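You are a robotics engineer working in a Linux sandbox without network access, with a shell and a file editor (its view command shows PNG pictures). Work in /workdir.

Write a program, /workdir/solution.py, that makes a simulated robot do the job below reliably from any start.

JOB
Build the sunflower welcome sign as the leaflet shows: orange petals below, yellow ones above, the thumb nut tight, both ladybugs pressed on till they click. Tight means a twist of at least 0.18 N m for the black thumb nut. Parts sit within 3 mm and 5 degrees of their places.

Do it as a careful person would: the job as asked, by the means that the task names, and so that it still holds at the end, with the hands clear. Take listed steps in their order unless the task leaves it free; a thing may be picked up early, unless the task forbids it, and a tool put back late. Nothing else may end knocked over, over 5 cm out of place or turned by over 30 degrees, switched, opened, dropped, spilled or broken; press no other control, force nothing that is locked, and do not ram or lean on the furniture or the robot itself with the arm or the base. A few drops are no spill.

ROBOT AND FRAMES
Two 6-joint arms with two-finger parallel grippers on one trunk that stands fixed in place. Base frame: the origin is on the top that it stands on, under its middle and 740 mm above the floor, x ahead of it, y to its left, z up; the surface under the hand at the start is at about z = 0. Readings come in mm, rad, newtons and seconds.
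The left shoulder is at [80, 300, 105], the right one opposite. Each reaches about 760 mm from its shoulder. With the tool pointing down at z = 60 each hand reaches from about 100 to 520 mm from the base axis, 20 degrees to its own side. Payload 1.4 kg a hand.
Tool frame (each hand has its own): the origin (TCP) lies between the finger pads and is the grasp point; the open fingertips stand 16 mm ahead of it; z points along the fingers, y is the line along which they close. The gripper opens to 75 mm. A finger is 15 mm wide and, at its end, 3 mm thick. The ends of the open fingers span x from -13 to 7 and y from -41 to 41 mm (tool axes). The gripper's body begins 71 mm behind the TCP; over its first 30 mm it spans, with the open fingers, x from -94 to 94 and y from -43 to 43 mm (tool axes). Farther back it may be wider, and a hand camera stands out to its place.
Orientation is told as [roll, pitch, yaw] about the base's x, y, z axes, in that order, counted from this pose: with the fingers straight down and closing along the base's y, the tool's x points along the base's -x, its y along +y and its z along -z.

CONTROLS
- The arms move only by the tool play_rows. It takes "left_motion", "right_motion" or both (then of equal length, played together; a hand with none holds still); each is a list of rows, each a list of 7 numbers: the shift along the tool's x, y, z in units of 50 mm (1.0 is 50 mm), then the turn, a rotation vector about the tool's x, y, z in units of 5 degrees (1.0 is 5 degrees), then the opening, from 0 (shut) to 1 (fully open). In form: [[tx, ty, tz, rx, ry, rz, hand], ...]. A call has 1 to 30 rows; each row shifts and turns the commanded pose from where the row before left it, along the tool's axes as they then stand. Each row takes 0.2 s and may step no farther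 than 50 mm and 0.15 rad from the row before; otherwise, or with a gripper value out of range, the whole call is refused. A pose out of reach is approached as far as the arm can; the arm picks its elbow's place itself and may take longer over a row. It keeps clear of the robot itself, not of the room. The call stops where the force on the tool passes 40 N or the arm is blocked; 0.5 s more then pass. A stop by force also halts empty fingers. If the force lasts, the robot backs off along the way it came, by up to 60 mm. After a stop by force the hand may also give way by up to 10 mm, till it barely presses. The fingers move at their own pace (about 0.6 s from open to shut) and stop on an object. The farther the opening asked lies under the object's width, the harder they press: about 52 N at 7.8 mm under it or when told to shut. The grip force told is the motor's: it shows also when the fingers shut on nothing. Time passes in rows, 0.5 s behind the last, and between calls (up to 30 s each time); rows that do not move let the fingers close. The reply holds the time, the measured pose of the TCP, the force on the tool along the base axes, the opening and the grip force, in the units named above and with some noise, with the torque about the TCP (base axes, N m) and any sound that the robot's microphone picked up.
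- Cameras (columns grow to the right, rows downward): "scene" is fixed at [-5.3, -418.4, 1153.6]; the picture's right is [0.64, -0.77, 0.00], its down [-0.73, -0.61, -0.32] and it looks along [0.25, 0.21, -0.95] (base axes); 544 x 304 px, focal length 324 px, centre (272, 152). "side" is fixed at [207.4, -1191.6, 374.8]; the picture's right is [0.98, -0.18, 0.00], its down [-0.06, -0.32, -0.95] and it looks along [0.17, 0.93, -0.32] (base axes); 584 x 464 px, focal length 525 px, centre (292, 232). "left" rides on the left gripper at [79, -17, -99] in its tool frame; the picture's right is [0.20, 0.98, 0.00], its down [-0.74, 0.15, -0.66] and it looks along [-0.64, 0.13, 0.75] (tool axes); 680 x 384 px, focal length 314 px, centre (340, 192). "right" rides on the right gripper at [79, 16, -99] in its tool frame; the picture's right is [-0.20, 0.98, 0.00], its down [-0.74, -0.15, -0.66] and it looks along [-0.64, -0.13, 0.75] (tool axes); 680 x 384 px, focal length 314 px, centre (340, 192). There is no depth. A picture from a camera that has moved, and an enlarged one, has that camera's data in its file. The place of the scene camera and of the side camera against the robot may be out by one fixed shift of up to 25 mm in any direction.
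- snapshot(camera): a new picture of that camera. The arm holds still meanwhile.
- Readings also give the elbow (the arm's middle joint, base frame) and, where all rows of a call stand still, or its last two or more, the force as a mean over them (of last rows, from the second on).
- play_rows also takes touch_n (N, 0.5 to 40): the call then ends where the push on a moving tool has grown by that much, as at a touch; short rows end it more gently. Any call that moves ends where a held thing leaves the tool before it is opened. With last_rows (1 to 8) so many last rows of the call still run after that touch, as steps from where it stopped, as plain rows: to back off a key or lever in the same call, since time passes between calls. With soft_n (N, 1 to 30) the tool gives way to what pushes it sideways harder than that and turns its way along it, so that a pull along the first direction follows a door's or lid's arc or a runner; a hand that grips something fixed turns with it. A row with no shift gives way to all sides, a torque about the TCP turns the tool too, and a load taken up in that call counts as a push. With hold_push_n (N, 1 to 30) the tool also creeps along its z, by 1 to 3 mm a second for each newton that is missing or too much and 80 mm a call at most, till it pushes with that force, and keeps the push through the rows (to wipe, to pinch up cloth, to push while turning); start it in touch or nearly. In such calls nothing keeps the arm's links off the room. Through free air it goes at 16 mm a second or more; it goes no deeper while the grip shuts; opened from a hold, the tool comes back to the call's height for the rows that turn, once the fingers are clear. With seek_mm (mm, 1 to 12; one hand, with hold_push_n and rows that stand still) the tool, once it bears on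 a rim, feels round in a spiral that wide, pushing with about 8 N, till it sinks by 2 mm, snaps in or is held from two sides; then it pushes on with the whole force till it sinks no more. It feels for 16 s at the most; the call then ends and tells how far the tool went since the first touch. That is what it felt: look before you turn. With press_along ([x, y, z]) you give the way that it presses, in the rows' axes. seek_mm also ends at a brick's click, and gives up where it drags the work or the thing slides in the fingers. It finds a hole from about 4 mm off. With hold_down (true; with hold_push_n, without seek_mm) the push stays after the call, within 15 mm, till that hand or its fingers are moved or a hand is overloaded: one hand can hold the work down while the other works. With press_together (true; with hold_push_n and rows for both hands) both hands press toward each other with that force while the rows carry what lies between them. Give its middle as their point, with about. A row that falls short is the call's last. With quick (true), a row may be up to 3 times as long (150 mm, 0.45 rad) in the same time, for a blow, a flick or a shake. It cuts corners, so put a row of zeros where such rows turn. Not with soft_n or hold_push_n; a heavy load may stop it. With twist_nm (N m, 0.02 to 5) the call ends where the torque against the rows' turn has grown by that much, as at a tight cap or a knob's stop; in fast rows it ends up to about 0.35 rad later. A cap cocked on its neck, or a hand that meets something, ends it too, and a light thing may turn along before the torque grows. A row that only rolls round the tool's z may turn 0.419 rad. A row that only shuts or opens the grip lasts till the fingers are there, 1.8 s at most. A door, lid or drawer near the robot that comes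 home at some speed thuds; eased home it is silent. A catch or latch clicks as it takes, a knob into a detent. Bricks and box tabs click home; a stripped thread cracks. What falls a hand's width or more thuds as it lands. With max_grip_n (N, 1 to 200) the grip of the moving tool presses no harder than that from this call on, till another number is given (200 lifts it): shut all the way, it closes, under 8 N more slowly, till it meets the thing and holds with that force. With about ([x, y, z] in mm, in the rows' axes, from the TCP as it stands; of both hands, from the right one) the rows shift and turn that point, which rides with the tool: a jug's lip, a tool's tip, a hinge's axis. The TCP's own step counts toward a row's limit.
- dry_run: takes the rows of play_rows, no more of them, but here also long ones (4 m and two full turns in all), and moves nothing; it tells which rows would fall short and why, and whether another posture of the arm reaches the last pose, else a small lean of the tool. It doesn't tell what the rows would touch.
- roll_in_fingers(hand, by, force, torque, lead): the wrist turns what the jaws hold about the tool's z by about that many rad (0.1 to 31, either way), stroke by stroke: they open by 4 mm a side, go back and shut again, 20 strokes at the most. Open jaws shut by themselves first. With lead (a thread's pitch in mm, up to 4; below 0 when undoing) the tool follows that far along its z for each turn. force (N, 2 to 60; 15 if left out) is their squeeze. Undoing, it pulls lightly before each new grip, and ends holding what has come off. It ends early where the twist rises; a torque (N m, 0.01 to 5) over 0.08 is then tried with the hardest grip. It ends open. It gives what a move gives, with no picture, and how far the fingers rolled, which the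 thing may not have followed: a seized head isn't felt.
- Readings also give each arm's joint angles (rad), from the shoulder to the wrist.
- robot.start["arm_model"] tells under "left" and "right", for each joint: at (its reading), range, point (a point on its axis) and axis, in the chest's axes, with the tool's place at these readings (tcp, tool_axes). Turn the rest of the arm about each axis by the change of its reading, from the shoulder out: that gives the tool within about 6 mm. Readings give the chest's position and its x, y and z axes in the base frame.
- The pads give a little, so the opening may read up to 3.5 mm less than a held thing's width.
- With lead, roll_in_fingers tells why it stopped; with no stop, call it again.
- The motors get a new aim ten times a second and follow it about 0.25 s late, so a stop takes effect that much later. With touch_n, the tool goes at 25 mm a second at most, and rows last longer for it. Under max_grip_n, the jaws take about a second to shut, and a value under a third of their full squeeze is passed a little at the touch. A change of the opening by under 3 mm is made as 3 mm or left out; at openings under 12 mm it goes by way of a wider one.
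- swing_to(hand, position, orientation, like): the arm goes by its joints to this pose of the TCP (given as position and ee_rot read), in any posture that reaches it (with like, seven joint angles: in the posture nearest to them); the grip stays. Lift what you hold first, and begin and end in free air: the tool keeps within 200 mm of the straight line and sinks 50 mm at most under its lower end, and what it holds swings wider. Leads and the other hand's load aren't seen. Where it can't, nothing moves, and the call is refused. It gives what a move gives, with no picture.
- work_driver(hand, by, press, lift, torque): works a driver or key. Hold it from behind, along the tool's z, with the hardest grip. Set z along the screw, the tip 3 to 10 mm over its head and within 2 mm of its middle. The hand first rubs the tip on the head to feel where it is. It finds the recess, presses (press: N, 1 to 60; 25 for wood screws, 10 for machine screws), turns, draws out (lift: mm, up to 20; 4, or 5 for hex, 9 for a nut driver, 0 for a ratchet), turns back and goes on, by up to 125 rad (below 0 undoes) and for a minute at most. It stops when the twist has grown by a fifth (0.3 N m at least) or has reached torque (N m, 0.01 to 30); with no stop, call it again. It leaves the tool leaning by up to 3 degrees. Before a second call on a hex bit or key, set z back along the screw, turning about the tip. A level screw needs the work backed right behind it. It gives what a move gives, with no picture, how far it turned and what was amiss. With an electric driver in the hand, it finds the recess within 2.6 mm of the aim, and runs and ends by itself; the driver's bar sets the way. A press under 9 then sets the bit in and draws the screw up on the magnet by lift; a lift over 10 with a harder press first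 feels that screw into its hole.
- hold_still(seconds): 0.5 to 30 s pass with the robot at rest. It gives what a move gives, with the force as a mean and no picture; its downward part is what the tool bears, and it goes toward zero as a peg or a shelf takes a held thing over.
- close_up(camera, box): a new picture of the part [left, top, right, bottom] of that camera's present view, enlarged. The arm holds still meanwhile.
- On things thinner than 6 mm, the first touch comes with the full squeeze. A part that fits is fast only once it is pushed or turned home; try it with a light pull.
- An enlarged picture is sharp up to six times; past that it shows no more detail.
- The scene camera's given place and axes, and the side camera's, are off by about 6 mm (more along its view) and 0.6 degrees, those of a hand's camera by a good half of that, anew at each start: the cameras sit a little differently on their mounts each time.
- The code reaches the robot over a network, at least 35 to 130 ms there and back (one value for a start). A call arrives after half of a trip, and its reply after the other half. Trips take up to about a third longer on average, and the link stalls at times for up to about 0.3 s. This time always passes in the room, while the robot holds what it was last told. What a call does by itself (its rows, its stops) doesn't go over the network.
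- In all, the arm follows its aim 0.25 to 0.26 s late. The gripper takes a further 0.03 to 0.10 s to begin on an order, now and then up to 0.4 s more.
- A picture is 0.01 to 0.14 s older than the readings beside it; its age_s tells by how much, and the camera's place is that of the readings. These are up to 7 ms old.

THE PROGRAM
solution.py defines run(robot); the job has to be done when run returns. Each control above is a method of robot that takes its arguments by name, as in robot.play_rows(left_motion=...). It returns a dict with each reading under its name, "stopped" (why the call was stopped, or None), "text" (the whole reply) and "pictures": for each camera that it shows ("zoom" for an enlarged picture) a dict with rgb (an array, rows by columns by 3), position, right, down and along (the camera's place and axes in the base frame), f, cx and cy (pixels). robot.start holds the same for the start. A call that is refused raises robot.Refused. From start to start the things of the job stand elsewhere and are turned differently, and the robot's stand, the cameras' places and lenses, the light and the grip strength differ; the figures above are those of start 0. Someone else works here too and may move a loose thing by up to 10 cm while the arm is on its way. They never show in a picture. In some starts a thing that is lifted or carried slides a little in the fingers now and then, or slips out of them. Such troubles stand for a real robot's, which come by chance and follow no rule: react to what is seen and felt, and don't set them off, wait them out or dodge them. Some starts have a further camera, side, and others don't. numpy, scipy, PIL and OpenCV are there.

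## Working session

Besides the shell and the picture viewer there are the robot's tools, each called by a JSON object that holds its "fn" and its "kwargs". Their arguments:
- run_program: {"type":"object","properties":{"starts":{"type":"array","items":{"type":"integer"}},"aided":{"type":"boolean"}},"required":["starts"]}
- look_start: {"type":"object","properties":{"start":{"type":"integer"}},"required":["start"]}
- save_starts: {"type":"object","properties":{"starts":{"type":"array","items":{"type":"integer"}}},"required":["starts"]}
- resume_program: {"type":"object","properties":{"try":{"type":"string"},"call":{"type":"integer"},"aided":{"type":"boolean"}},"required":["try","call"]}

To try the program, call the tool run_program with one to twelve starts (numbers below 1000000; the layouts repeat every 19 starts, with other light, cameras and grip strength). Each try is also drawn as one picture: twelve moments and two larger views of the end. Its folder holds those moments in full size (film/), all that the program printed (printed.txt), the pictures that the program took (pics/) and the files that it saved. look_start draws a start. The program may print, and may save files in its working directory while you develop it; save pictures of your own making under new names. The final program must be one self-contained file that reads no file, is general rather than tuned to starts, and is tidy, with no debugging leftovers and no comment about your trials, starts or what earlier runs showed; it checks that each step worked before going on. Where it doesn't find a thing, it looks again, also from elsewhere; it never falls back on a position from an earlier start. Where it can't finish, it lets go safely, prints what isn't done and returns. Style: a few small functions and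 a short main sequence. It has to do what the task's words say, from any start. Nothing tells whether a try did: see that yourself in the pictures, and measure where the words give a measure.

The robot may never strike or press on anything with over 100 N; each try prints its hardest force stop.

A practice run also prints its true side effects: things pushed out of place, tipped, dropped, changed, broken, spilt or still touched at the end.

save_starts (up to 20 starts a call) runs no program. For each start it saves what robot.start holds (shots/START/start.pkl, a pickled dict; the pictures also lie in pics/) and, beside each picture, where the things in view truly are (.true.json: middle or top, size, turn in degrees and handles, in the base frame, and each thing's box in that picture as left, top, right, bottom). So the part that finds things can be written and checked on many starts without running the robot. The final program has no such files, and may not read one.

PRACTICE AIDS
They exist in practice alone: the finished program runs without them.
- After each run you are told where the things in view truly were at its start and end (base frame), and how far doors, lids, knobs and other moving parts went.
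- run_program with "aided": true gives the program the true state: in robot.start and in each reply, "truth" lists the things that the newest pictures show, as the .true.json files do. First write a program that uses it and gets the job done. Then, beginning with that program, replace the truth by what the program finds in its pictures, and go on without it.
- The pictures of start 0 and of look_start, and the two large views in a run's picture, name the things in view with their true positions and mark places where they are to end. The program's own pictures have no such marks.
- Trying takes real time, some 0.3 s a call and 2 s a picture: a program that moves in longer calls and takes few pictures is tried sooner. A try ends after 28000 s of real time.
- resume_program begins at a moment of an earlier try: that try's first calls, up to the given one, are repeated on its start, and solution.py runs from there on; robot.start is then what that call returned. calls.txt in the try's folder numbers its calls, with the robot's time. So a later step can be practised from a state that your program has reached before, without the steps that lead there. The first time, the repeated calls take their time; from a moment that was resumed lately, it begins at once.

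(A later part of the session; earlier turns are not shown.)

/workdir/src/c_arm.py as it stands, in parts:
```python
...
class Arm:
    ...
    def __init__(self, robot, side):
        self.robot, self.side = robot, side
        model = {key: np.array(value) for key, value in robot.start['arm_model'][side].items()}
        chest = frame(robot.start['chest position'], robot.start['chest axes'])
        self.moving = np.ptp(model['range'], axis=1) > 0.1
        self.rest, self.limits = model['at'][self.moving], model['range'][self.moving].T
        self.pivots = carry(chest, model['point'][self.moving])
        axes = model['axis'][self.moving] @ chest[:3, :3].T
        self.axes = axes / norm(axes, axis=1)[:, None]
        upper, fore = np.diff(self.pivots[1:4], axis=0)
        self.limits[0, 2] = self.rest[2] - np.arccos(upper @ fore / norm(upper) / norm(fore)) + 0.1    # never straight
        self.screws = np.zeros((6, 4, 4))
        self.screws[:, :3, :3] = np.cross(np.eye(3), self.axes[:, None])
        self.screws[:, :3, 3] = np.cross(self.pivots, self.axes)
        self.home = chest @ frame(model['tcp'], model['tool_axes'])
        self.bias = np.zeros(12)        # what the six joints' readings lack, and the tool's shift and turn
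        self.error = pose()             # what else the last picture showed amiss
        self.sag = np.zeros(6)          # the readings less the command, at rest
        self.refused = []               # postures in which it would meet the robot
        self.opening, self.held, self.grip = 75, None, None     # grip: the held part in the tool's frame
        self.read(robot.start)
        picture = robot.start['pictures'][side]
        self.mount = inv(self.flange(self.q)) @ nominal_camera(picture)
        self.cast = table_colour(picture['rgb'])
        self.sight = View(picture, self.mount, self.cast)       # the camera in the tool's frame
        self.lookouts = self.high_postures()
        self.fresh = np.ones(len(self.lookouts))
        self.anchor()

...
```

```bash
cd /workdir; cat src/d_bench.py src/e_job.py
```

```text
# ---------------------------------------------------------------- what is on the table

SEATED = (0.3, 0.3, 0.15, 0.003, 0.003, 0.015)      # spreads: a part on its pegs,
DOUBTFUL = (3, 3, 4, 0.1, 0.1, 0.1)                 # a part that may have missed them,
HELD = (3, 1, 1.5, 0.02, 0.05, 0.05)                # a part in the fingers,
RESTING = (0.4, 0.4, 0.03, 2e-4, 2e-4, 0.002)       # the board since the last picture,
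CALIBRATED = (0.7, 0.7, 0.7, 0.003, 0.003, 0.003)   # a hand against its calibration,
BIAS = np.array([0.025] * 6 + [1] * 3 + [0.005] * 3)    # an arm that is not calibrated yet
SPOTS = CELLS[5::10, 5::10].reshape(-1, 3)


class Bench:
    """The two arms and what is known of the things around them."""

    def __init__(self, robot):
        self.robot = robot
        self.arms = [Arm(robot, 'right'), Arm(robot, 'left')]
        self.fixed = [Thing(TRUNK, pose())]
        self.board, self.placed, self.loose = None, [], []
        self.extent = np.array([arm.pivots[0, :2] for arm in self.arms])
        self.scene_error, self.dice = pose(), np.random.default_rng(0)
        self.unseen = np.ones(len(SPOTS))           # how much each spot is worth a look
        self.doubt = np.diag(np.r_[BIAS, BIAS, 0, 0, 0] ** 2)   # of both biases and the board's x, y and turn

    def sign(self):
        return [self.board] + self.placed if self.board else []

    def things(self, without=None):
        return [thing for thing in self.fixed + self.sign() + self.loose if thing is not without]

    def on_table(self, points):
        """Whether the points lie among the arms' bases and all that has been seen on the table."""
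        sides = ConvexHull(self.extent).equations
        return (points[:, :2] @ sides[:, :2].T + sides[:, 2] < 0).all(1)

    def route(self, arm, goal):
        """A free path to the posture, no higher than it has to be; None if there is none."""
        ends, tall = np.array([arm.command, goal]), self.fixed + self.sign() + [Thing(CLUTTER, pose())]
        least = min(arm.room(ends, arm.width, self.things()).min(), 15)
        for rise in (0, 0.06, 0.12, 0.2, 0.3, 0.45):
            up, over = ends - rise * np.eye(6)[1]
            legs = [arm.line(arm.command, up), arm.line(up, over), arm.line(over, goal)]
            high = len(legs[1]) == 1 or arm.room(np.linspace(up, over, 4 * len(legs[1])), arm.width, tall).min() > 18
            if high and arm.room(np.vstack(legs), arm.width, self.things()).min() > least - 3:
                return np.vstack([np.vstack([leg, leg[-1:]]) for leg in legs] if rise else legs[1])

    def go(self, arm, goal, then=None):
        """Moves the arm to a posture, unless that or the one to follow cannot be reached."""
        for other in self.arms:
            if other is not arm:
                self.park(other)
        path = self.route(arm, goal - arm.sag)
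        if path is None or not arm.allowed(path if then is None else np.vstack([path, then])):
            return False
        arm.play(np.vstack([path, path[-1:]]))
        return True

    def park(self, arm, bearing=1.1):
        """Swings the arm out to its own side."""
        base = pose(*arm.pivots[0, :2], rz=np.sign(arm.pivots[0, 1]) * bearing)
        goal = arm.solve(base @ pose(270, 0, 135) @ DOWN)[0]
        if np.abs(arm.command - goal).max() > 0.1:
            path = self.route(arm, goal)
            if path is None:
                raise Setback(f'the {arm.side} arm has no free way')
            arm.play(path)

    def overlook(self, arms, points, worth=1):
        """Moves one of the arms to a fresh place from which it sees many of the points; gives that arm."""
        choices = []
        for arm in arms:
            gain = (arm.sees(arm.lookouts, points) * worth).sum(1) * arm.fresh
            gain *= 1 - 0.1 * np.abs(arm.lookouts - arm.q).max(1)
            choices += [(gain[k], arm, k) for k in np.argsort(-gain)[:60]]
        for _, arm, k in sorted(choices, key=lambda choice: -choice[0]):
            q, arm.fresh[k] = arm.lookouts[k], 0.2
            if arm.room(q, arm.width, self.things()) > 25 and self.go(arm, q):
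                arm.fresh = np.minimum(arm.fresh, 0.2 + norm((arm.lookouts - q) * [0.4, 1, 1, 1, 2, 0.6], axis=1))
                return arm
        raise Setback('there is no place to look from')

    def look(self, arm, checking=None):
        """Takes a picture and corrects the poses of the hand and of all things that it shows.
        Tells whether the board was seen where it is thought to be."""
        view, gripper = arm.view(), arm.gripper()
        held = [arm.held] if arm.held else []
        blockers = [gripper] + self.fixed + [other.body() for other in self.arms if other is not arm]
        known, effect = self.sign() + held, self.effect(arm)
        before, shared = [thing.T for thing in known], effect @ self.doubt @ effect.T
        slacks = [Slack(gripper.T, CALIBRATED, [view, gripper] + held), slack_of(self.board, RESTING, self.placed)]
        slacks += [slack_of(thing, HELD) for thing in held]
        slacks += [slack_of(thing, DOUBTFUL if thing is checking else SEATED, thing.riders) for thing in self.placed]
        fit(view, known, blockers, slacks, (45, 30, 20, 12, 6) if shared.max() > 40 else (12, 6), shared)
        shown = view.open_cells(blockers + known)
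        found = find_parts(view, shown, blockers + known, self.loose)
        slacks += [slack_of(thing, FLAT) for thing in found]
        left = fit(view, known + found, blockers, slacks, (8, 4, 2, 2), shared)
        if self.board.edges < 100 or self.board.support > 0.5:
            self.learn(effect, shared + block_diag(*[slack.covariance for slack in slacks[:2]]),
                       np.r_[slacks[0].used, slacks[1].used], left[:12, :12])
        else:
            for thing, T in zip(self.sign(), before):
                thing.T = T
        arm.error = gripper.T @ inv(arm.tool(arm.q))
        if held:
            arm.grip = inv(gripper.T) @ arm.held.T
        self.remember([thing for thing in found if thing.support > 0.6], shown)
        return self.board.support > 0.5

    def effect(self, arm):
        """How the slacks of the hand and the board follow from the values that are in doubt."""
        effect, first = np.zeros((12, 27)), 12 * self.arms.index(arm)
        effect[:6, first:first + 12] = twist(inv(arm.tool(arm.q)) @ arm.tool(arm.q, 1e-4 * np.eye(12))).T / 1e-4
        effect[[6, 7, 11], [24, 25, 26]] = 1
        return effect

    def learn(self, effect, expected, used, left):
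        """Carries what a picture told about the two slacks over to the arms' calibration."""
        self.doubt[24:, 24:] += np.diag(np.square(RESTING)[[0, 1, 5]])
        gain = self.doubt @ effect.T @ inv(expected)
        self.doubt += np.diag(np.r_[BIAS, BIAS, 0, 0, 0] / 60) ** 2 - gain @ (expected - left) @ gain.T
        for arm, change in zip(self.arms, (gain @ used)[:24].reshape(2, 12)):
            arm.bias += change

    def remember(self, found, shown):
        """Replaces the loose things in the shown cells by those found there."""
        self.loose = found + [thing for thing in self.loose if share_shown(thing, shown) < 0.8
                              and all(apart(thing.T, other.T)[0] > 22 for other in found)]
        self.extent = np.vstack([self.extent] + [thing.T[:2, 3] for thing in found + self.sign()[:1] + self.fixed])
        self.unseen[cv2.erode(shown.view(np.uint8), np.ones((15, 15)))[5::10, 5::10].ravel() > 0] = 0

    def survey(self, bearing=1.1, board_lost=False):
        """Maps the table with the scene camera, the arms swung out of the way."""
        for arm in self.arms:
            self.park(arm, bearing)
        picture = sharp_scene(self.robot)
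        view = View(picture, self.scene_error @ nominal_camera(picture), table_colour(picture['rgb']))
        arms = [arm.body() for arm in self.arms]
        if board_lost:
            self.find_board(view, arms)
        aim = Slack(self.board.T, (20, 20, 20, 0.01, 0.01, 0.03), [view])
        fit(view, self.sign(), arms, [aim], (24, 12, 6, 3, 2))
        if self.board.support < 0.5:
            raise BoardLost('the board is not where it was')
        self.scene_error, leaflet = view.T @ inv(nominal_camera(picture)), find_leaflet(view)
        if leaflet is not None:
            self.fixed[1:] = [Thing(LEAFLET, leaflet)]
        blockers = arms + self.fixed + self.sign()
        shown = view.open_cells(blockers)
        found = find_parts(view, shown, blockers, self.loose)
        fit(view, found, blockers, [slack_of(thing, FLAT) for thing in found], (2, 2))
        self.remember([thing for thing in found if thing.support > 0.6], shown)

    def find_board(self, view, blockers):
        """Finds the board wherever it lies, either way round, and moves the sign there."""
        rough = find(view, BOARD, view.open_cells(blockers), least=0.25)
        if not rough:
            raise BoardLost('the board is not in sight')
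        boards = [Thing(BOARD, rough[0].T @ pose(rz=turn)) for turn in (0, pi)]
        for board in boards:
            fit(view, [board], blockers, [slack_of(board, (20, 20, 15, 0.01, 0.01, 0.1))], (30, 15, 8, 4, 2))
        x, y, _, _, _, turn = twist(max(boards, key=lambda board: board.support).T)
        self.board = self.board or boards[0]
        motion = pose(x, y, rz=turn) @ inv(self.board.T)
        for thing in self.sign():
            thing.T = motion @ thing.T
        self.doubt = block_diag(self.doubt[:24, :24], np.diag([18, 18, 0.03]) ** 2)

    def calibrate(self, arm, views):
        """Measures the board from several places, and with it the errors of the arm's readings."""
        marks = np.vstack([BOARD.solids[0].corners[::8]] + [solid.centre for solid in BOARD.solids[1:]])
        for _ in range(3 * views):
            self.overlook([arm], carry(self.board.T, marks))
            views -= self.look(arm)
            if not views:
                return
        raise Setback(f'the {arm.side} camera does not get the board measured')

    def search(self, kind):
        """Looks for a part of the kind: with the scene camera, then with the hands' cameras."""
        self.loose = [thing for thing in self.loose if thing.kind is not kind]
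        for bearing in (0.1, 1.1, 1.9):
            self.survey(bearing)
            if any(thing.kind is kind for thing in self.loose):
                return
        for _ in range(10):
            worth = (self.unseen + 0.02) * self.on_table(SPOTS)
            arm = self.overlook(self.arms, SPOTS, worth * (clearance(SPOTS + [0, 0, 4], self.things(), 20) > 5))
            self.unseen[arm.sees(arm.q, SPOTS)] *= 0.3
            self.look(arm)
            if any(thing.kind is kind for thing in self.loose):
                return
        raise Setback(f'no {kind.name} is in sight')
# ---------------------------------------------------------------- choosing a way

# The leaflet's steps: the parts, what carries them, and their places on that.
STEPS = [(ORANGE, BOARD, FLOWER @ SIXTHS @ pose(69.85, 0, 16)),
         (STAR, BOARD, [POST @ pose(z=27)]),
         (YELLOW, STAR, SIXTHS @ pose(65.1, 0, 6)),
         (DISC, BOARD, [FLOWER @ pose(z=44)]),
         (NUT, BOARD, [FLOWER @ pose(z=66)]),
         (LEAF, BOARD, [at @ pose(0.2, 0, 16) for at in TALL_PEGS]),
         (BUG, BOARD, [pose(*at[:2, 3], 27) for at in TALL_PEGS])]
Place = namedtuple('Place', 'carrier offset')
# A way ends at a place on the sign or, without one, at a goal on the table. With opening 0 it is a drag.
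Way = namedtuple('Way', 'cost arm part grip opening goal place')
TIP = DOWN @ pose(-1.5, 0, -15.6)   # the tool, its fingertips at the origin
BACK = pose(z=-45)                  # from a grasp to the pose from which the hand looks at it
SPARE = 11                          # how much wider than a part the fingers open
HEADINGS = np.arange(12) * pi / 6


def open_places(bench, kind, carried_by, offsets):
    """The places of a step that are still empty, in all the turns that the part allows."""
    carrier = next(thing for thing in bench.sign() if thing.kind is carried_by)
    taken = [thing.T for thing in bench.placed if thing.kind is kind]
    turns = symmetries(kind)[::6 if len(kind.turns) == 1 else 1]
    return [Place(carrier, offset @ turn) for offset in offsets for turn in turns
            if all(apart(carrier.T @ offset, T)[0] > 20 for T in taken)]


def grasps(kind):
    """The tool's poses, in the part's frame, in which it can hold the part."""
    heading, tilt = grid([0, pi] if kind in BLADES else HEADINGS,
                         [-0.4, -0.28, -0.15, 0, 0.2, 0.4, 0.55, 0.68])
    _, x, z = kind.grip
    return pose(x, 0, z + 4.5 * np.abs(np.sin(tilt)), rz=heading) @ pose(ry=-tilt) @ TIP


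def touches(kind):
    """The tool's poses, in the part's frame, in which the shut fingertips bear on its top."""
    heading, tilt, lean = grid(HEADINGS, [-0.3, 0, 0.35, 0.7], [-0.8, -0.4, 0, 0.4, 0.8])
    top = max(solid.corners[:, 2].max() for solid in kind.solids)
    return pose(z=top + 5.5 * np.abs(tilt) + 2.8 * np.abs(lean), rz=heading) @ pose(rx=lean, ry=-tilt) @ TIP


def rate(arm, tools, opening, things, rise=None):
    """What it costs to bring the tool to each pose, along its axis or from so high above;
    inf where that cannot be done."""
    cost = np.full(tools.shape[:-2], np.inf)
    fine = norm(tools[..., :2, 3] - arm.pivots[0, :2], axis=-1) < 760
    ends = [pose(z=4) @ tools[fine], tools[fine] @ BACK if rise is None else pose(z=rise) @ tools[fine]]
    q, ok = arm.solve(np.array(ends))
    ok &= q[..., 2] > arm.limits[0, 2] + 0.28
    for refused in arm.refused:
        ok &= np.abs(q[0] - refused).max(1) > 0.1
    fine[fine] = ok = ok.all(0) & (np.abs(q[0] - q[1]).max(1) < 0.8)
    if fine.any():
        q, tools = q[:, ok], tools[fine]
        room = arm.room(np.linspace(*q, 3), opening, things).min(0)
        margin = np.minimum(q - arm.limits[0], arm.limits[1] - q).min((0, 2))
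        radius = norm((tools @ pose(z=-100))[:, :2, 3] - arm.pivots[0, :2], axis=1)
        cost[fine] = np.where(room < 2.5, np.inf, 8 * (1 + tools[:, 2, 2]) + 0.3 * (5.5 - room).clip(0)
                              + 5 * (0.3 - margin).clip(0) + (200 - radius).clip(0) / 20 + radius / 1000)
    return cost


def free_of(things, kind, poses):
    """How far a part at each of the poses would stay from the things, up to 20 mm."""
    return clearance(carry(poses, footprint(kind) + [0, 0, 4]), things, 20).min(-1)


def stops(bench, kind):
    """Some free poses on the table where a part can be put down, most of them between the arms."""
    x, y, turn = bench.dice.uniform((100, -700, -pi), (560, 400, pi), (1500, 3)).T
    poses = pose(x, y, rz=turn)
    poses = poses[bench.on_table(poses[:, :3, 3])]
    poses = poses[free_of(bench.things(), kind, poses) > 14]
    order = np.argsort(np.abs(poses[:, 1, 3]))
    return poses[np.r_[order[:70], bench.dice.permutation(order[70:])[:50]]]


def ways(bench, kind, places):
    """The ways to bring a part of the kind to one of the places, or nearer to it; the cheapest first."""
    grips, opening, things = grasps(kind), kind.grip[0] + SPARE, bench.things()
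    parts = [part for part in bench.loose if part.kind is kind]
    takes = {(arm, part): rate(arm, part.T @ grips, opening, bench.things(part))
             for arm in bench.arms for part in parts}

    def choices(costs, goals, places):
        totals = {key: take + costs[key[0]] for key, take in takes.items()}
        return [Way(total[p, g], *key, grips[g], opening, goals[p], places[p])
                for key, total in totals.items() for p, g in np.argwhere(total < np.inf)]

    goals = np.array([place.carrier.T @ place.offset for place in places])
    seats = {arm: 2 * rate(arm, goals[:, None] @ grips, opening - 5, things, kind.entry + 16) for arm in bench.arms}
    found, rest = choices(seats, goals, places), {arm: seat.min(0) for arm, seat in seats.items()}
    if not any(way.cost < 4 for way in found):
        goals = stops(bench, kind)
        puts = {arm: rate(arm, goals[:, None] @ grips, opening, things) for arm in bench.arms}
        for _ in range(2):
            onward = 2 + np.min([(puts[arm] + rest[arm]).min(1) for arm in bench.arms], 0)[:, None]
            rest = {arm: np.minimum(rest[arm], (puts[arm] + onward).min(0)) for arm in bench.arms}
        found += choices({arm: put + onward for arm, put in puts.items()}, goals, [None] * len(goals))
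    found = found or [way for part in parts for way in drags(bench, part, rest)]
    return sorted(found, key=lambda way: way.cost)


def drags(bench, part, rest):
    """The ways to drag a part that cannot be grasped; rest tells each arm's further cost for each grasp."""
    kind, things = part.kind, bench.things(part)
    heading, length = grid(np.arange(24) * pi / 12, [50, 90, 130, 170, 210])
    shifts = np.array([length * np.cos(heading), length * np.sin(heading)])
    track = pose(*(shifts[..., None] * np.linspace(0.2, 1, 9))) @ part.T
    free = free_of(things, kind, track)
    goals = track[(free.min(1) > 3) & (free[:, -1] > 10) & bench.on_table(track[:, -1, :3, 3]), -1]
    onward = np.min([(rate(arm, goals[:, None] @ grasps(kind), kind.grip[0] + SPARE, things) + rest[arm]).min(1)
                     for arm in bench.arms], 0) + apart(part.T, goals)[0] / 50
    for arm in bench.arms:
        nearer = 30 + np.abs(norm(goals[:, :2, 3] - arm.pivots[0, :2], axis=1) - 330) / 10
        take = rate(arm, part.T @ touches(kind), 0, things)
        best = np.argsort(take)[:16]
        grips = touches(kind)[best]
        total = take[best] + rate(arm, goals[:, None] @ grips, 0, things) + np.minimum(onward, nearer)[:, None]
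        yield from (Way(total[p, g], arm, part, grips[g], 0, goals[p], None) for p, g in np.argwhere(total < np.inf))
```

```bash
cd /workdir; cat src/f_do.py src/dbg.py src/e_test.py
```

```text
# ---------------------------------------------------------------- handling the parts

def reach(bench, arm, before, tool):
    """Brings the tool to the pose before, if it can go on from there to the other."""
    (first, second), ok = arm.solve(np.array([before, tool]), margin=0.04)
    if not ok.all():
        raise Setback('the pose is out of reach')
    if not bench.go(arm, first, second):
        arm.refused.append(second)
        raise Setback('the robot is in its own way')


def approach(bench, way):
    """Brings the hand before the part; gives the part as it is seen from there."""
    arm, kind, tool = way.arm, way.part.kind, way.part.T @ way.grip
    arm.set_opening(way.opening)
    reach(bench, arm, tool @ BACK, tool)
    arm.settle(tool @ BACK)
    bench.look(arm)
    if way.part in bench.loose:
        bench.loose.remove(way.part)
    for part in bench.loose:
        if part.kind is kind:
            shift, turn = apart(way.part.T, part.T @ symmetries(kind))
            if shift.min() < 12 and turn.min() < 0.15:
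                part.T = part.T @ symmetries(kind)[turn.argmin()]
                return part
    raise Setback(f'the {kind.name} is not where it was')


def drag(bench, way):
    """Draws a part over the table under the shut fingertips."""
    arm, part = way.arm, approach(bench, way)
    arm.glide(pose(z=3) @ part.T @ way.grip)
    arm.press(4)
    arm.press(4, arm.straight(way.goal @ inv(part.T) @ arm.tool(arm.command + arm.sag), 8) - arm.sag)
    arm.glide(pose(z=10) @ arm.tool(arm.q), 8, FADE[-3:])
    arm.settle(arm.tool(arm.q) @ BACK)
    part.T = way.goal
    bench.look(arm)


def pick(bench, way):
    """Takes a part and lifts it."""
    arm, part = way.arm, approach(bench, way)
    tool = part.T @ way.grip
    arm.settle(pose(z=4) @ tool)
    arm.settle(tool)
    arm.grip = inv(arm.tool(arm.q)) @ part.T
    arm.grip[1, 3] = inv(way.grip)[1, 3]
    arm.set_opening(0)
    bench.loose.remove(part)
    arm.held = part
    if abs(arm.width + 1.5 - part.kind.grip[0]) > 3.5:
        let_go(arm)
        raise Setback(f'the fingers did not get the {part.kind.name} squarely')
    arm.glide(tool @ BACK, 12, FADE[-2:])


def let_go(arm):
    """Opens the fingers a little and draws them off."""
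    arm.held = None
    arm.set_opening(arm.width + 9)
    arm.glide(arm.tool(arm.q) @ BACK, 8, FADE[-3:])


def look_at_load(bench, arm):
    """Measures the part in the fingers; tells whether the board was seen as well."""
    board_seen = bench.look(arm)
    if arm.held.support < 0.5:
        raise Setback(f'the {arm.held.kind.name} does not show in the fingers')
    return board_seen


def put_down(bench, arm, goal):
    """Lays the held part on the table."""
    part = arm.held
    reach(bench, arm, goal @ inv(arm.grip) @ BACK, goal @ inv(arm.grip))
    arm.settle(goal @ inv(arm.grip) @ BACK)
    look_at_load(bench, arm)
    if free_of(bench.things(), part.kind, goal) < 4:
        raise Setback('something lies where the part was to go')
    arm.glide(pose(z=-1) @ goal @ inv(arm.grip))
    let_go(arm)
    part.T = goal
    bench.loose.append(part)


def line_up(bench, arm, place):
    """Brings the held part right above its pegs."""
    part, entry = arm.held, arm.held.kind.entry
    for attempt, height in enumerate([entry + 15] + [entry + 4] * 3):
        arm.settle(place.carrier.T @ place.offset @ pose(z=height) @ inv(arm.grip))
        if not look_at_load(bench, arm):
            raise BoardLost('the board is not where it was')
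        x, y, z, rx, ry, rz = twist(inv(place.carrier.T @ place.offset) @ part.T)
        print('    miss', np.round([x, y, z - height, 57 * rx, 57 * ry, 57 * rz], 2), 'grip', tw(arm.grip), (arm.sag * 1000).round(), round(part.support, 2))
        if attempt and np.hypot(x, y) < 1.2 and np.hypot(rx, ry) < 0.02:
            return


def lower(arm, goal):
    """Lowers the held part over its pegs, circling if it meets their tips; tells whether it is down."""
    part, entry = arm.held, arm.held.kind.entry
    phase = np.arange(12) * 1.15
    circles = pose(*((1.5 + phase / 5) * [np.cos(phase), np.sin(phase)]), rz=0.02 * np.sin(phase * 1.7))

    def stuck(level):
        print('    down', level, tw(inv(goal) @ part.T), arm.reply[arm.side + '_force'])
        return (inv(goal) @ part.T)[2, 3] > max(level, 0) + 3.5

    for level in sorted({entry - 6.5, max(entry - 17, -2), -2}, reverse=True):
        arm.glide(goal @ pose(z=level) @ inv(arm.grip), 2.5, FADE[-4:])
        if stuck(level):
            print('    CIRCLE')
            arm.shake_along(arm.solve(goal @ pose(z=level - 1) @ np.r_[circles, [pose()]] @ inv(arm.grip), arm.q)[0], FADE[-2:])
            if stuck(level):
                return False
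    return True


def screw_on(bench, arm, goal):
    part = arm.held
    arm.glide(goal @ pose(z=7) @ inv(arm.grip), 2.5, FADE[-4:])
    print('    down', tw(inv(goal) @ part.T), arm.reply[arm.side + '_force'])
    for _ in range(6):
        reply = arm.robot.roll_in_fingers(hand=arm.side, by=25, force=15, torque=0.3, lead=1.0)
        arm.read(reply)
        print('    ROLL', reply['time'], tw(inv(goal) @ part.T), reply['text'][:900].replace('\n', ' | '))
        if reply['stopped']:
            break
    arm.opening, arm.width = arm.width, arm.width - 9
    arm.anchor()


def click_on(bench, arm, goal):
    part = arm.held
    arm.glide(goal @ pose(z=1) @ inv(arm.grip), 2.5, FADE[-4:])
    print('    down', tw(inv(goal) @ part.T), arm.reply[arm.side + '_force'], arm.reply['text'][-200:])
    for force in (12, 20, 30):
        text = arm.press(force, seek_mm=3)
        print('    down', tw(inv(goal) @ part.T), arm.reply[arm.side + '_force'])
        if 'click' in text:
            break


def seat(bench, arm, place):
    """Lowers the held part over its pegs, and checks that it sits there."""
    part = arm.held
    goal = place.carrier.T @ place.offset
    reach(bench, arm, goal @ pose(z=part.kind.entry + 18) @ inv(arm.grip), goal @ inv(arm.grip))
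    for _ in range(3):
        line_up(bench, arm, place)
        goal = place.carrier.T @ place.offset
        if part.kind is NUT:
            screw_on(bench, arm, goal)
            break
        if part.kind is BUG:
            click_on(bench, arm, goal)
            break
        if lower(arm, goal):
            break
    else:
        arm.glide(goal @ pose(z=part.kind.entry + 16) @ inv(arm.grip))
        raise Setback(f'the {part.kind.name} does not go down')
    let_go(arm)
    part.T = goal
    bench.placed.append(part)
    place.carrier.riders.append(part)
    bench.look(arm, checking=part)
    print('    sits', tw(inv(place.carrier.T @ place.offset) @ part.T), round(part.support, 2))


def set_aside(bench, arm):
    """Puts what the hand holds on the nearest free spot."""
    goals = stops(bench, arm.held.kind)
    cost = rate(arm, goals @ inv(arm.grip), arm.width + 9, bench.things())
    put_down(bench, arm, goals[cost.argmin()])


def advance(bench, kind, places):
    """Brings one part to its place, or nearer to it."""
    options = ways(bench, kind, places)
    if not options:
        return bench.search(kind)
    way = options[0]
    print(f'{kind.name} {way.arm.side} cost {way.cost:.1f}', tw(way.part.T)[[0, 1, 5]], 'seat' if way.place else 'ferry' if way.opening else 'drag', tw(way.goal)[[0, 1, 5]], 'tilt', round(np.arccos(-way.grip[2, 2]), 2), max(a.reply['time'] for a in bench.arms))
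    if not way.opening:
        return drag(bench, way)
    pick(bench, way)
    if way.place:
        seat(bench, way.arm, way.place)
    else:
        put_down(bench, way.arm, way.goal)


def recover(bench):
    for arm in bench.arms:
        if arm.held and arm.width < arm.held.kind.grip[0] - 8:
            arm.held = None
        if arm.held:
            set_aside(bench, arm)


# ---- development only
import time, pickle
np.set_printoptions(precision=2, suppress=True, linewidth=200)
_n = [0]
def draw(view, things, scene, name):
    im = view.rgb[..., ::-1].astype(np.uint8).copy()
    for t in things:
        o = outline(view, t, scene)
        for p in o[1]: cv2.circle(im, tuple(int(x) for x in p + .5), 0, (255, 255, 0) if t.support > .6 else (255, 0, 255), -1)
    cv2.imwrite(name, im[::-1, ::-1])
def tw(T): return (twist(T) * [1, 1, 1, 57.3, 57.3, 57.3]).round(1)
_fit = fit
def fit(view, things, blockers, slacks, reaches, shared=0):
    r = _fit(view, things, blockers, slacks, reaches, shared)
    if reaches[-1] < 5 and (len(reaches) != 3):
        _n[0] += 1
        draw(view, things, things + blockers, f'f{_n[0]:03d}.jpg')
        print(f'   fit{_n[0]}', *[(s.used * [1, 1, 1, 57.3, 57.3, 57.3]).round(1) for s in slacks[:1]], ' '.join(f'{t.kind.name[:2]}{t.support:.2f}/{t.edges:.0f}' for t in things if t.edges))
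    return r

import builtins
_log = open('log.txt', 'w')
def print(*a):
    builtins.print(*a, file=_log, flush=True)


class Counted:
    def __init__(self, robot, n=0): self._r, self._n = robot, n
    def __getattr__(self, name):
        value = getattr(self._r, name)
        if name in ('start', 'Refused'): return value
        def call(**kw):
            self._n += 1
            return value(**kw)
        return call
class _P(pickle.Pickler):
    def persistent_id(self, o):
        if isinstance(o, Counted): return 'ROBOT'
        if isinstance(o, type) and globals().get(o.__name__) is o: return o.__name__
        if isinstance(o, Kind):
            for k, v in globals().items():
                if v is o: return k
def checkpoint(bench):
    for arm in bench.arms:
        arm.reply = {k: v for k, v in arm.reply.items() if k != 'pictures'}
    _P(open(f'ck{bench.robot._n}.pkl', 'wb')).dump((bench, bench.robot._scene))
    print('== checkpoint', bench.robot._n)
def restore(robot, path):
    counted = Counted(robot, int(path.split('ck')[-1][:-4]))
    class U(pickle.Unpickler):
        def persistent_load(self, pid): return counted if pid == 'ROBOT' else globals()[pid]
    bench, counted._scene = U(open(path, 'rb')).load()
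    robot.start.setdefault('pictures', {})['scene'] = counted._scene
    return bench
def begin(robot):
    if RESUME: return restore(robot, RESUME)
    counted = Counted(robot); counted._scene = robot.start['pictures']['scene']
    bench = Bench(counted)
    for arm in bench.arms: arm.find_fingers()
    bench.survey(board_lost=True)
    for arm in bench.arms: bench.calibrate(arm, 4)
    bench.survey(0.1)
    print([sum(t.kind is k for t in bench.loose) for k in PARTS], tw(bench.board.T), time.process_time())
    return bench

def snap(robot, arm, tag):
    ims = []
    for cam in ('scene', 'side', arm.side):
        try: ims.append(robot._r.snapshot(camera=cam)['pictures'][cam]['rgb'][..., ::-1]); robot._n += 1
        except Exception: pass
    h = max(i.shape[0] for i in ims)
    cv2.imwrite(f's{tag}.jpg', np.hstack([np.pad(i, ((0, h - len(i)), (0, 0), (0, 0))) for i in ims]))
_read = Arm.read
def read(self, reply):
    _read(self, reply)
    if reply.get('stopped') or 'out of reach' in reply.get('text', ''):
        print('    STOP', reply['time'], reply['stopped'], 'tool', tw(self.tool(self.q)), 'q', self.q.round(2), 'F', reply[self.side + '_force'], reply['text'][-260:].replace('\n', ' | '))
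        if 'force' in str(reply['stopped']) or 'blocked' in str(reply['stopped']): snap(self.robot, self, int(reply['time']))
Arm.read = read
RESUME = None
def run(robot):
    bench = begin(robot)
    lost = False
    for step in STEPS:
        fails = moves = 0
        if not any(t.kind is step[1] for t in bench.sign()): continue
        while fails < 4 and moves < 3 + 2.5 * len(step[2]) and (places := open_places(bench, *step)) and max(a.reply['time'] for a in bench.arms) < 1900:
            try:
                checkpoint(bench); moves += 1
                if lost:
                    bench.survey(board_lost=True); bench.calibrate(bench.arms[0], 1); lost = False
                recover(bench)
                advance(bench, step[0], places)
            except Setback as e:
                print('SETBACK', e); fails += 1; lost = isinstance(e, BoardLost)
    checkpoint(bench)
    for arm in bench.arms: bench.park(arm)
    print(time.process_time())
```

```bash
cd /workdir; cat t9.py; cat t14.py; cat rp.py; cat ld.py; cat lg.sh; cat mk.sh; ls runs | tail -8
```

```text
import sys,time
for f in ('a_shapes','b_vision','c_arm','d_bench','e_job'): exec(open(f'src/{f}.py').read())
import fake,json,pickle
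np.set_printoptions(precision=1,suppress=True,linewidth=200)
K={'blue sign board':BOARD,'orange petal':ORANGE,'yellow petal':YELLOW,'star plate':STAR,'brown seed disc':DISC,'green wooden leaf':LEAF}
def world(i):
    r=fake.Robot(i); b=Bench(r)
    for t in json.load(open(f'shots/{i}/pics/000_scene.true.json'))['things']:
        k=K[t['name']]; th=Thing(k,pose(*t['centre'][:2],rz=np.radians(t['yaw']-90*(k is STAR))))
        if k is BOARD: b.board=th
        else: b.loose.append(th)
    p=r.start['pictures']['scene']; v=View(p,nominal_camera(p),table_colour(p['rgb'])); L=find_leaflet(v)
    if L is not None: b.fixed.append(Thing(LEAFLET,L))
    b.extent=np.vstack([b.extent]+[t.T[:2,3] for t in b.things()])
    return b
if __name__=='__main__':
  for i in map(int,sys.argv[1:]):
    b=world(i); out=[]; t0=time.time()
    for kind,by,offs in STEPS:
        if by is STAR and not any(t.kind is STAR for t in b.placed): b.placed.append(Thing(STAR,b.board.T@POST@pose(z=27)))
        for n in range(25):
            pl=open_places(b,kind,by,offs)
            if not pl or not any(t.kind is kind for t in b.loose): break
            w=ways(b,kind,pl)
            if not w:
                out.append(f'!!{kind.name[:2]}'+str([(twist(t.T)[[0,1,5]]*[1,1,57.3]).round().astype(int).tolist() for t in b.loose if t.kind is kind])); 
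                b.loose=[t for t in b.loose if t.kind is not kind]; break
            w=w[0]; w.part.T=w.goal
            out.append(f"{kind.name[0] if w.place else '>' if w.opening else '~'}{w.arm.side[0].upper()}{w.cost:.0f}")
            if w.place: b.loose.remove(w.part); b.placed.append(w.part)
    print(i,f'{time.time()-t0:.0f}s',' '.join(out),flush=True)
from rp import *
import sys,time
g=world('solution.py')
globals().update({k:v for k,v in g.items() if not k.startswith('__')})
os.makedirs('tmp/o',exist_ok=True)
print(Bench(__import__('fake').Robot(0)).arms[0].limits)
for s,cs in ((6,(166,193)),(12,None),(1,None),(3,None)):
  for c,b,arm in firstlooks(g,f'runs/021_start{s}',14):
    if cs and c not in cs: continue
    os.chdir('tmp/o'); t0=time.time(); print(s,c,end=''); b.look(arm); os.chdir('../..')
print(time.time()-t0)
from ld import *
import glob, json, cv2
class Fake:
    def __init__(s,p,side): s.p,s.side=p,side
    def snapshot(s,camera): return {'pictures':{camera:s.p}}
def firstlooks(g, run, limit=40, every=False):
    """(checkpoint, bench, arm) with a fake robot that returns the first hand picture after the checkpoint"""
    calls=[l.split() for l in open(run+'/calls.txt')]
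    snaps=[int(c[0]) for c in calls if c[3]=='snapshot']
    pics=[f for f in glob.glob(run+'/pics/*.json') if f.endswith(('right.json','left.json')) and '/000_' not in f]
    pics.sort(key=lambda f:int(os.path.basename(f).split('_')[0]))
    cks=sorted(int(s.split('ck')[-1][:-4]) for s in glob.glob(run+'/ck*.pkl'))
    for c,nxt in list(zip(cks,cks[1:]+[10**6]))[:limit]:
        ks=[k for k,s in enumerate(snaps) if c<s<=nxt]
        if not ks: continue
        b=ck(g,f'{run}/ck{c}.pkl')
        if any(a.held for a in b.arms): continue
        f=pics[ks[0]]; p=json.load(open(f)); p['rgb']=cv2.imread(f[:-4]+'png')[...,::-1].copy()
        arm=b.arms[f.endswith('left.json')]
        arm.robot=Fake(p,arm.side); arm.width=56
        T=g['nominal_camera'](p)@np.linalg.inv(arm.mount); arm.q=arm.solve(T)[0]
        yield c,b,arm
import runpy, types, os, pickle, numpy as np
def world(sol):
    cwd=os.getcwd(); os.chdir('/workdir/tmp')
    g={}; exec(compile(open(os.path.join(cwd,sol)).read(),sol,'exec'),g); os.chdir(cwd)
    import builtins; g['print']=builtins.print
    return g
class R: start={}
def ck(g,path): return g['restore'](R(),path)
#!/bin/bash
grep -v -e '^   fit' -e checkpoint $1/log.txt | uniq | sed -E 's/time: [0-9.]+ \| right_position.*(elbow: [^|]*\|)//; s/the commanded pose is now the measured one//; s/ +/ /g' | cut -c1-${2:-200}
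#!/bin/bash
cd /workdir
for f in a_shapes b_vision c_arm d_bench e_job f_do; do cat src/$f.py; echo; echo; done > solution.py
cat "$@" >> solution.py
python -c "import ast;ast.parse(open('solution.py').read())"
021_start7
021_start9
022_start12
022_start3
022_start6
022_start9
023_start9
024_start9
```

```bash
cd /workdir; sed -i 's|/ norm(upper) / norm(fore)) + 0.1    # never straight|/ norm(upper) / norm(fore)) + 0.28   # never straight|' src/c_arm.py; grep -n "never straight" src/c_arm.py; ./mk.sh src/dbg.py src/e_test.py; export OMP_NUM_THREADS=1; (python t9.py 0 1 2 3 4 5 6 7 8 > tmp/t9a.txt &  python t9.py 9 10 11 12 13 14 15 16 17 18 > tmp/t9b.txt; wait); cat tmp/t9a.txt tmp/t9b.txt
```

```text
22:        self.limits[0, 2] = self.rest[2] - np.arccos(upper @ fore / norm(upper) / norm(fore)) + 0.28   # never straight
0 16s oR1 oR1 oR1 >L5 oR2 >L7 oR3 >R11 oR5 sR1 yR1 >L3 yR1 >L4 yR1 >L4 yR1 >L9 yR4 >L11 yR5 sR1 lR3
1 18s oR1 oR1 oR1 oR1 oL5 >R7 oR4 ~R11 sR3 yR1 >L3 yR1 >L4 yR1 >R5 yR1 >L7 yR2 >L9 yR4 sR1 lR1
2 10s oR1 oR1 oR1 oR1 oR2 ~L9 >L4 oR1 sR1 yR1 yR2 yR2 >L4 yR1 >L4 yR1 ~L7 >L4 yR1 sR1 lR1
3 9s oR1 oL2 oL3 oL3 >R5 oR1 ~L7 oL2 sR1 yR1 yL2 yL2 yL2 >L4 yR1 >L5 yR2 sR1 lR2
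4 11s oR1 oR1 oR1 oR1 oR1 >L4 oR1 sR3 yR1 yR2 >L3 yR1 >L4 yR1 >L6 yR1 >L6 yR1 sR1 ~R6 lR1
5 11s oR1 oR1 oR3 oR4 >L4 oR1 ~L10 oR2 sR1 yR2 yR2 >L4 yR1 >L4 yR1 >L4 yR1 >R6 yR1 sR1 ~R9 lR1
6 10s oR1 oR1 oR1 oR3 >L4 oR1 oR5 sR1 yR1 yL2 yL3 >L3 yR1 >L4 yR1 >L6 yR1 sR1 lR1
7 12s oR1 oR2 oR2 oL2 oR3 oR4 sR1 yR3 yL3 >L4 yR1 >L4 yR1 yL4 ~L13 >L4 yR1 sR1 lR1
8 14s oR1 oR1 >L4 oR1 >L4 oR1 >L6 oR1 >R8 oR1 sR1 yR1 yR1 yR2 yR3 >L4 yR1 ~L19 >R5 yR1 sR1 >R5 lR1
9 12s oR1 oR1 oR2 oR3 >L4 oR1 >L6 oR2 sR1 yR1 yR1 >L3 yR1 >L4 yR1 >L4 yR1 >L5 yR1 sR1 lR1
10 11s oR1 oR1 oR1 oR2 oR3 >L5 oR1 sR3 yR1 yR1 >L3 yR1 >L4 yR1 >L4 yR1 ~L9 >L4 yR1 sR1 ~R12 lR2
11 18s oR1 oR1 oR2 oR2 >L4 oR1 ~L9 oL4 sR1 yL2 yL2 yL3 >L4 yR1 >L6 yR1 >L6 yR1 sR5 lR1
12 10s oR1 oR1 oL3 >L3 oR1 >L4 oR1 >R6 oR2 sR1 yR1 yR2 yR3 >L4 yR1 >L5 yR1 >R6 yR1 sR1 lR4
13 15s oR1 oR1 oR2 oR2 >L4 oR1 ~L9 >L4 oR1 sR1 yR3 yL4 >L3 yR1 >L4 yR1 >L5 yR1 ~L5 yR1 sR1 ~R8 lR1
14 16s oR1 oR1 oR1 oR2 oR7 >R12 oR7 sR3 yR1 yR1 yR3 yL5 >L8 yR5 >L10 yR7 sR3 >R4 lR1
15 13s oR1 oR1 oR1 oR1 oR2 >R6 oR2 sR1 yR1 yR1 >L4 yR1 >L4 yR1 >L4 yR1 ~L3 yR2 sR1 ~R11 lR1
16 11s oR1 oR1 oR1 oR2 oR3 ~R8 oR2 sR1 yR1 yR1 >L3 yR1 >L4 yR1 yR5 >L6 yR1 sR1 lR1
17 10s oL1 oL1 oL2 oL3 oL4 >L4 oR1 sR1 yL2 yL2 yL2 yL2 yL3 ~L10 >L5 yR1 sR2 >R4 lR2
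18 8s oR1 oR1 oR2 oR2 oR3 >L4 oR1 sR2 yR2 yR2 yR3 >L4 yR1 >L6 yR1 ~R12 yR2 sR1 >R4 lR1
```

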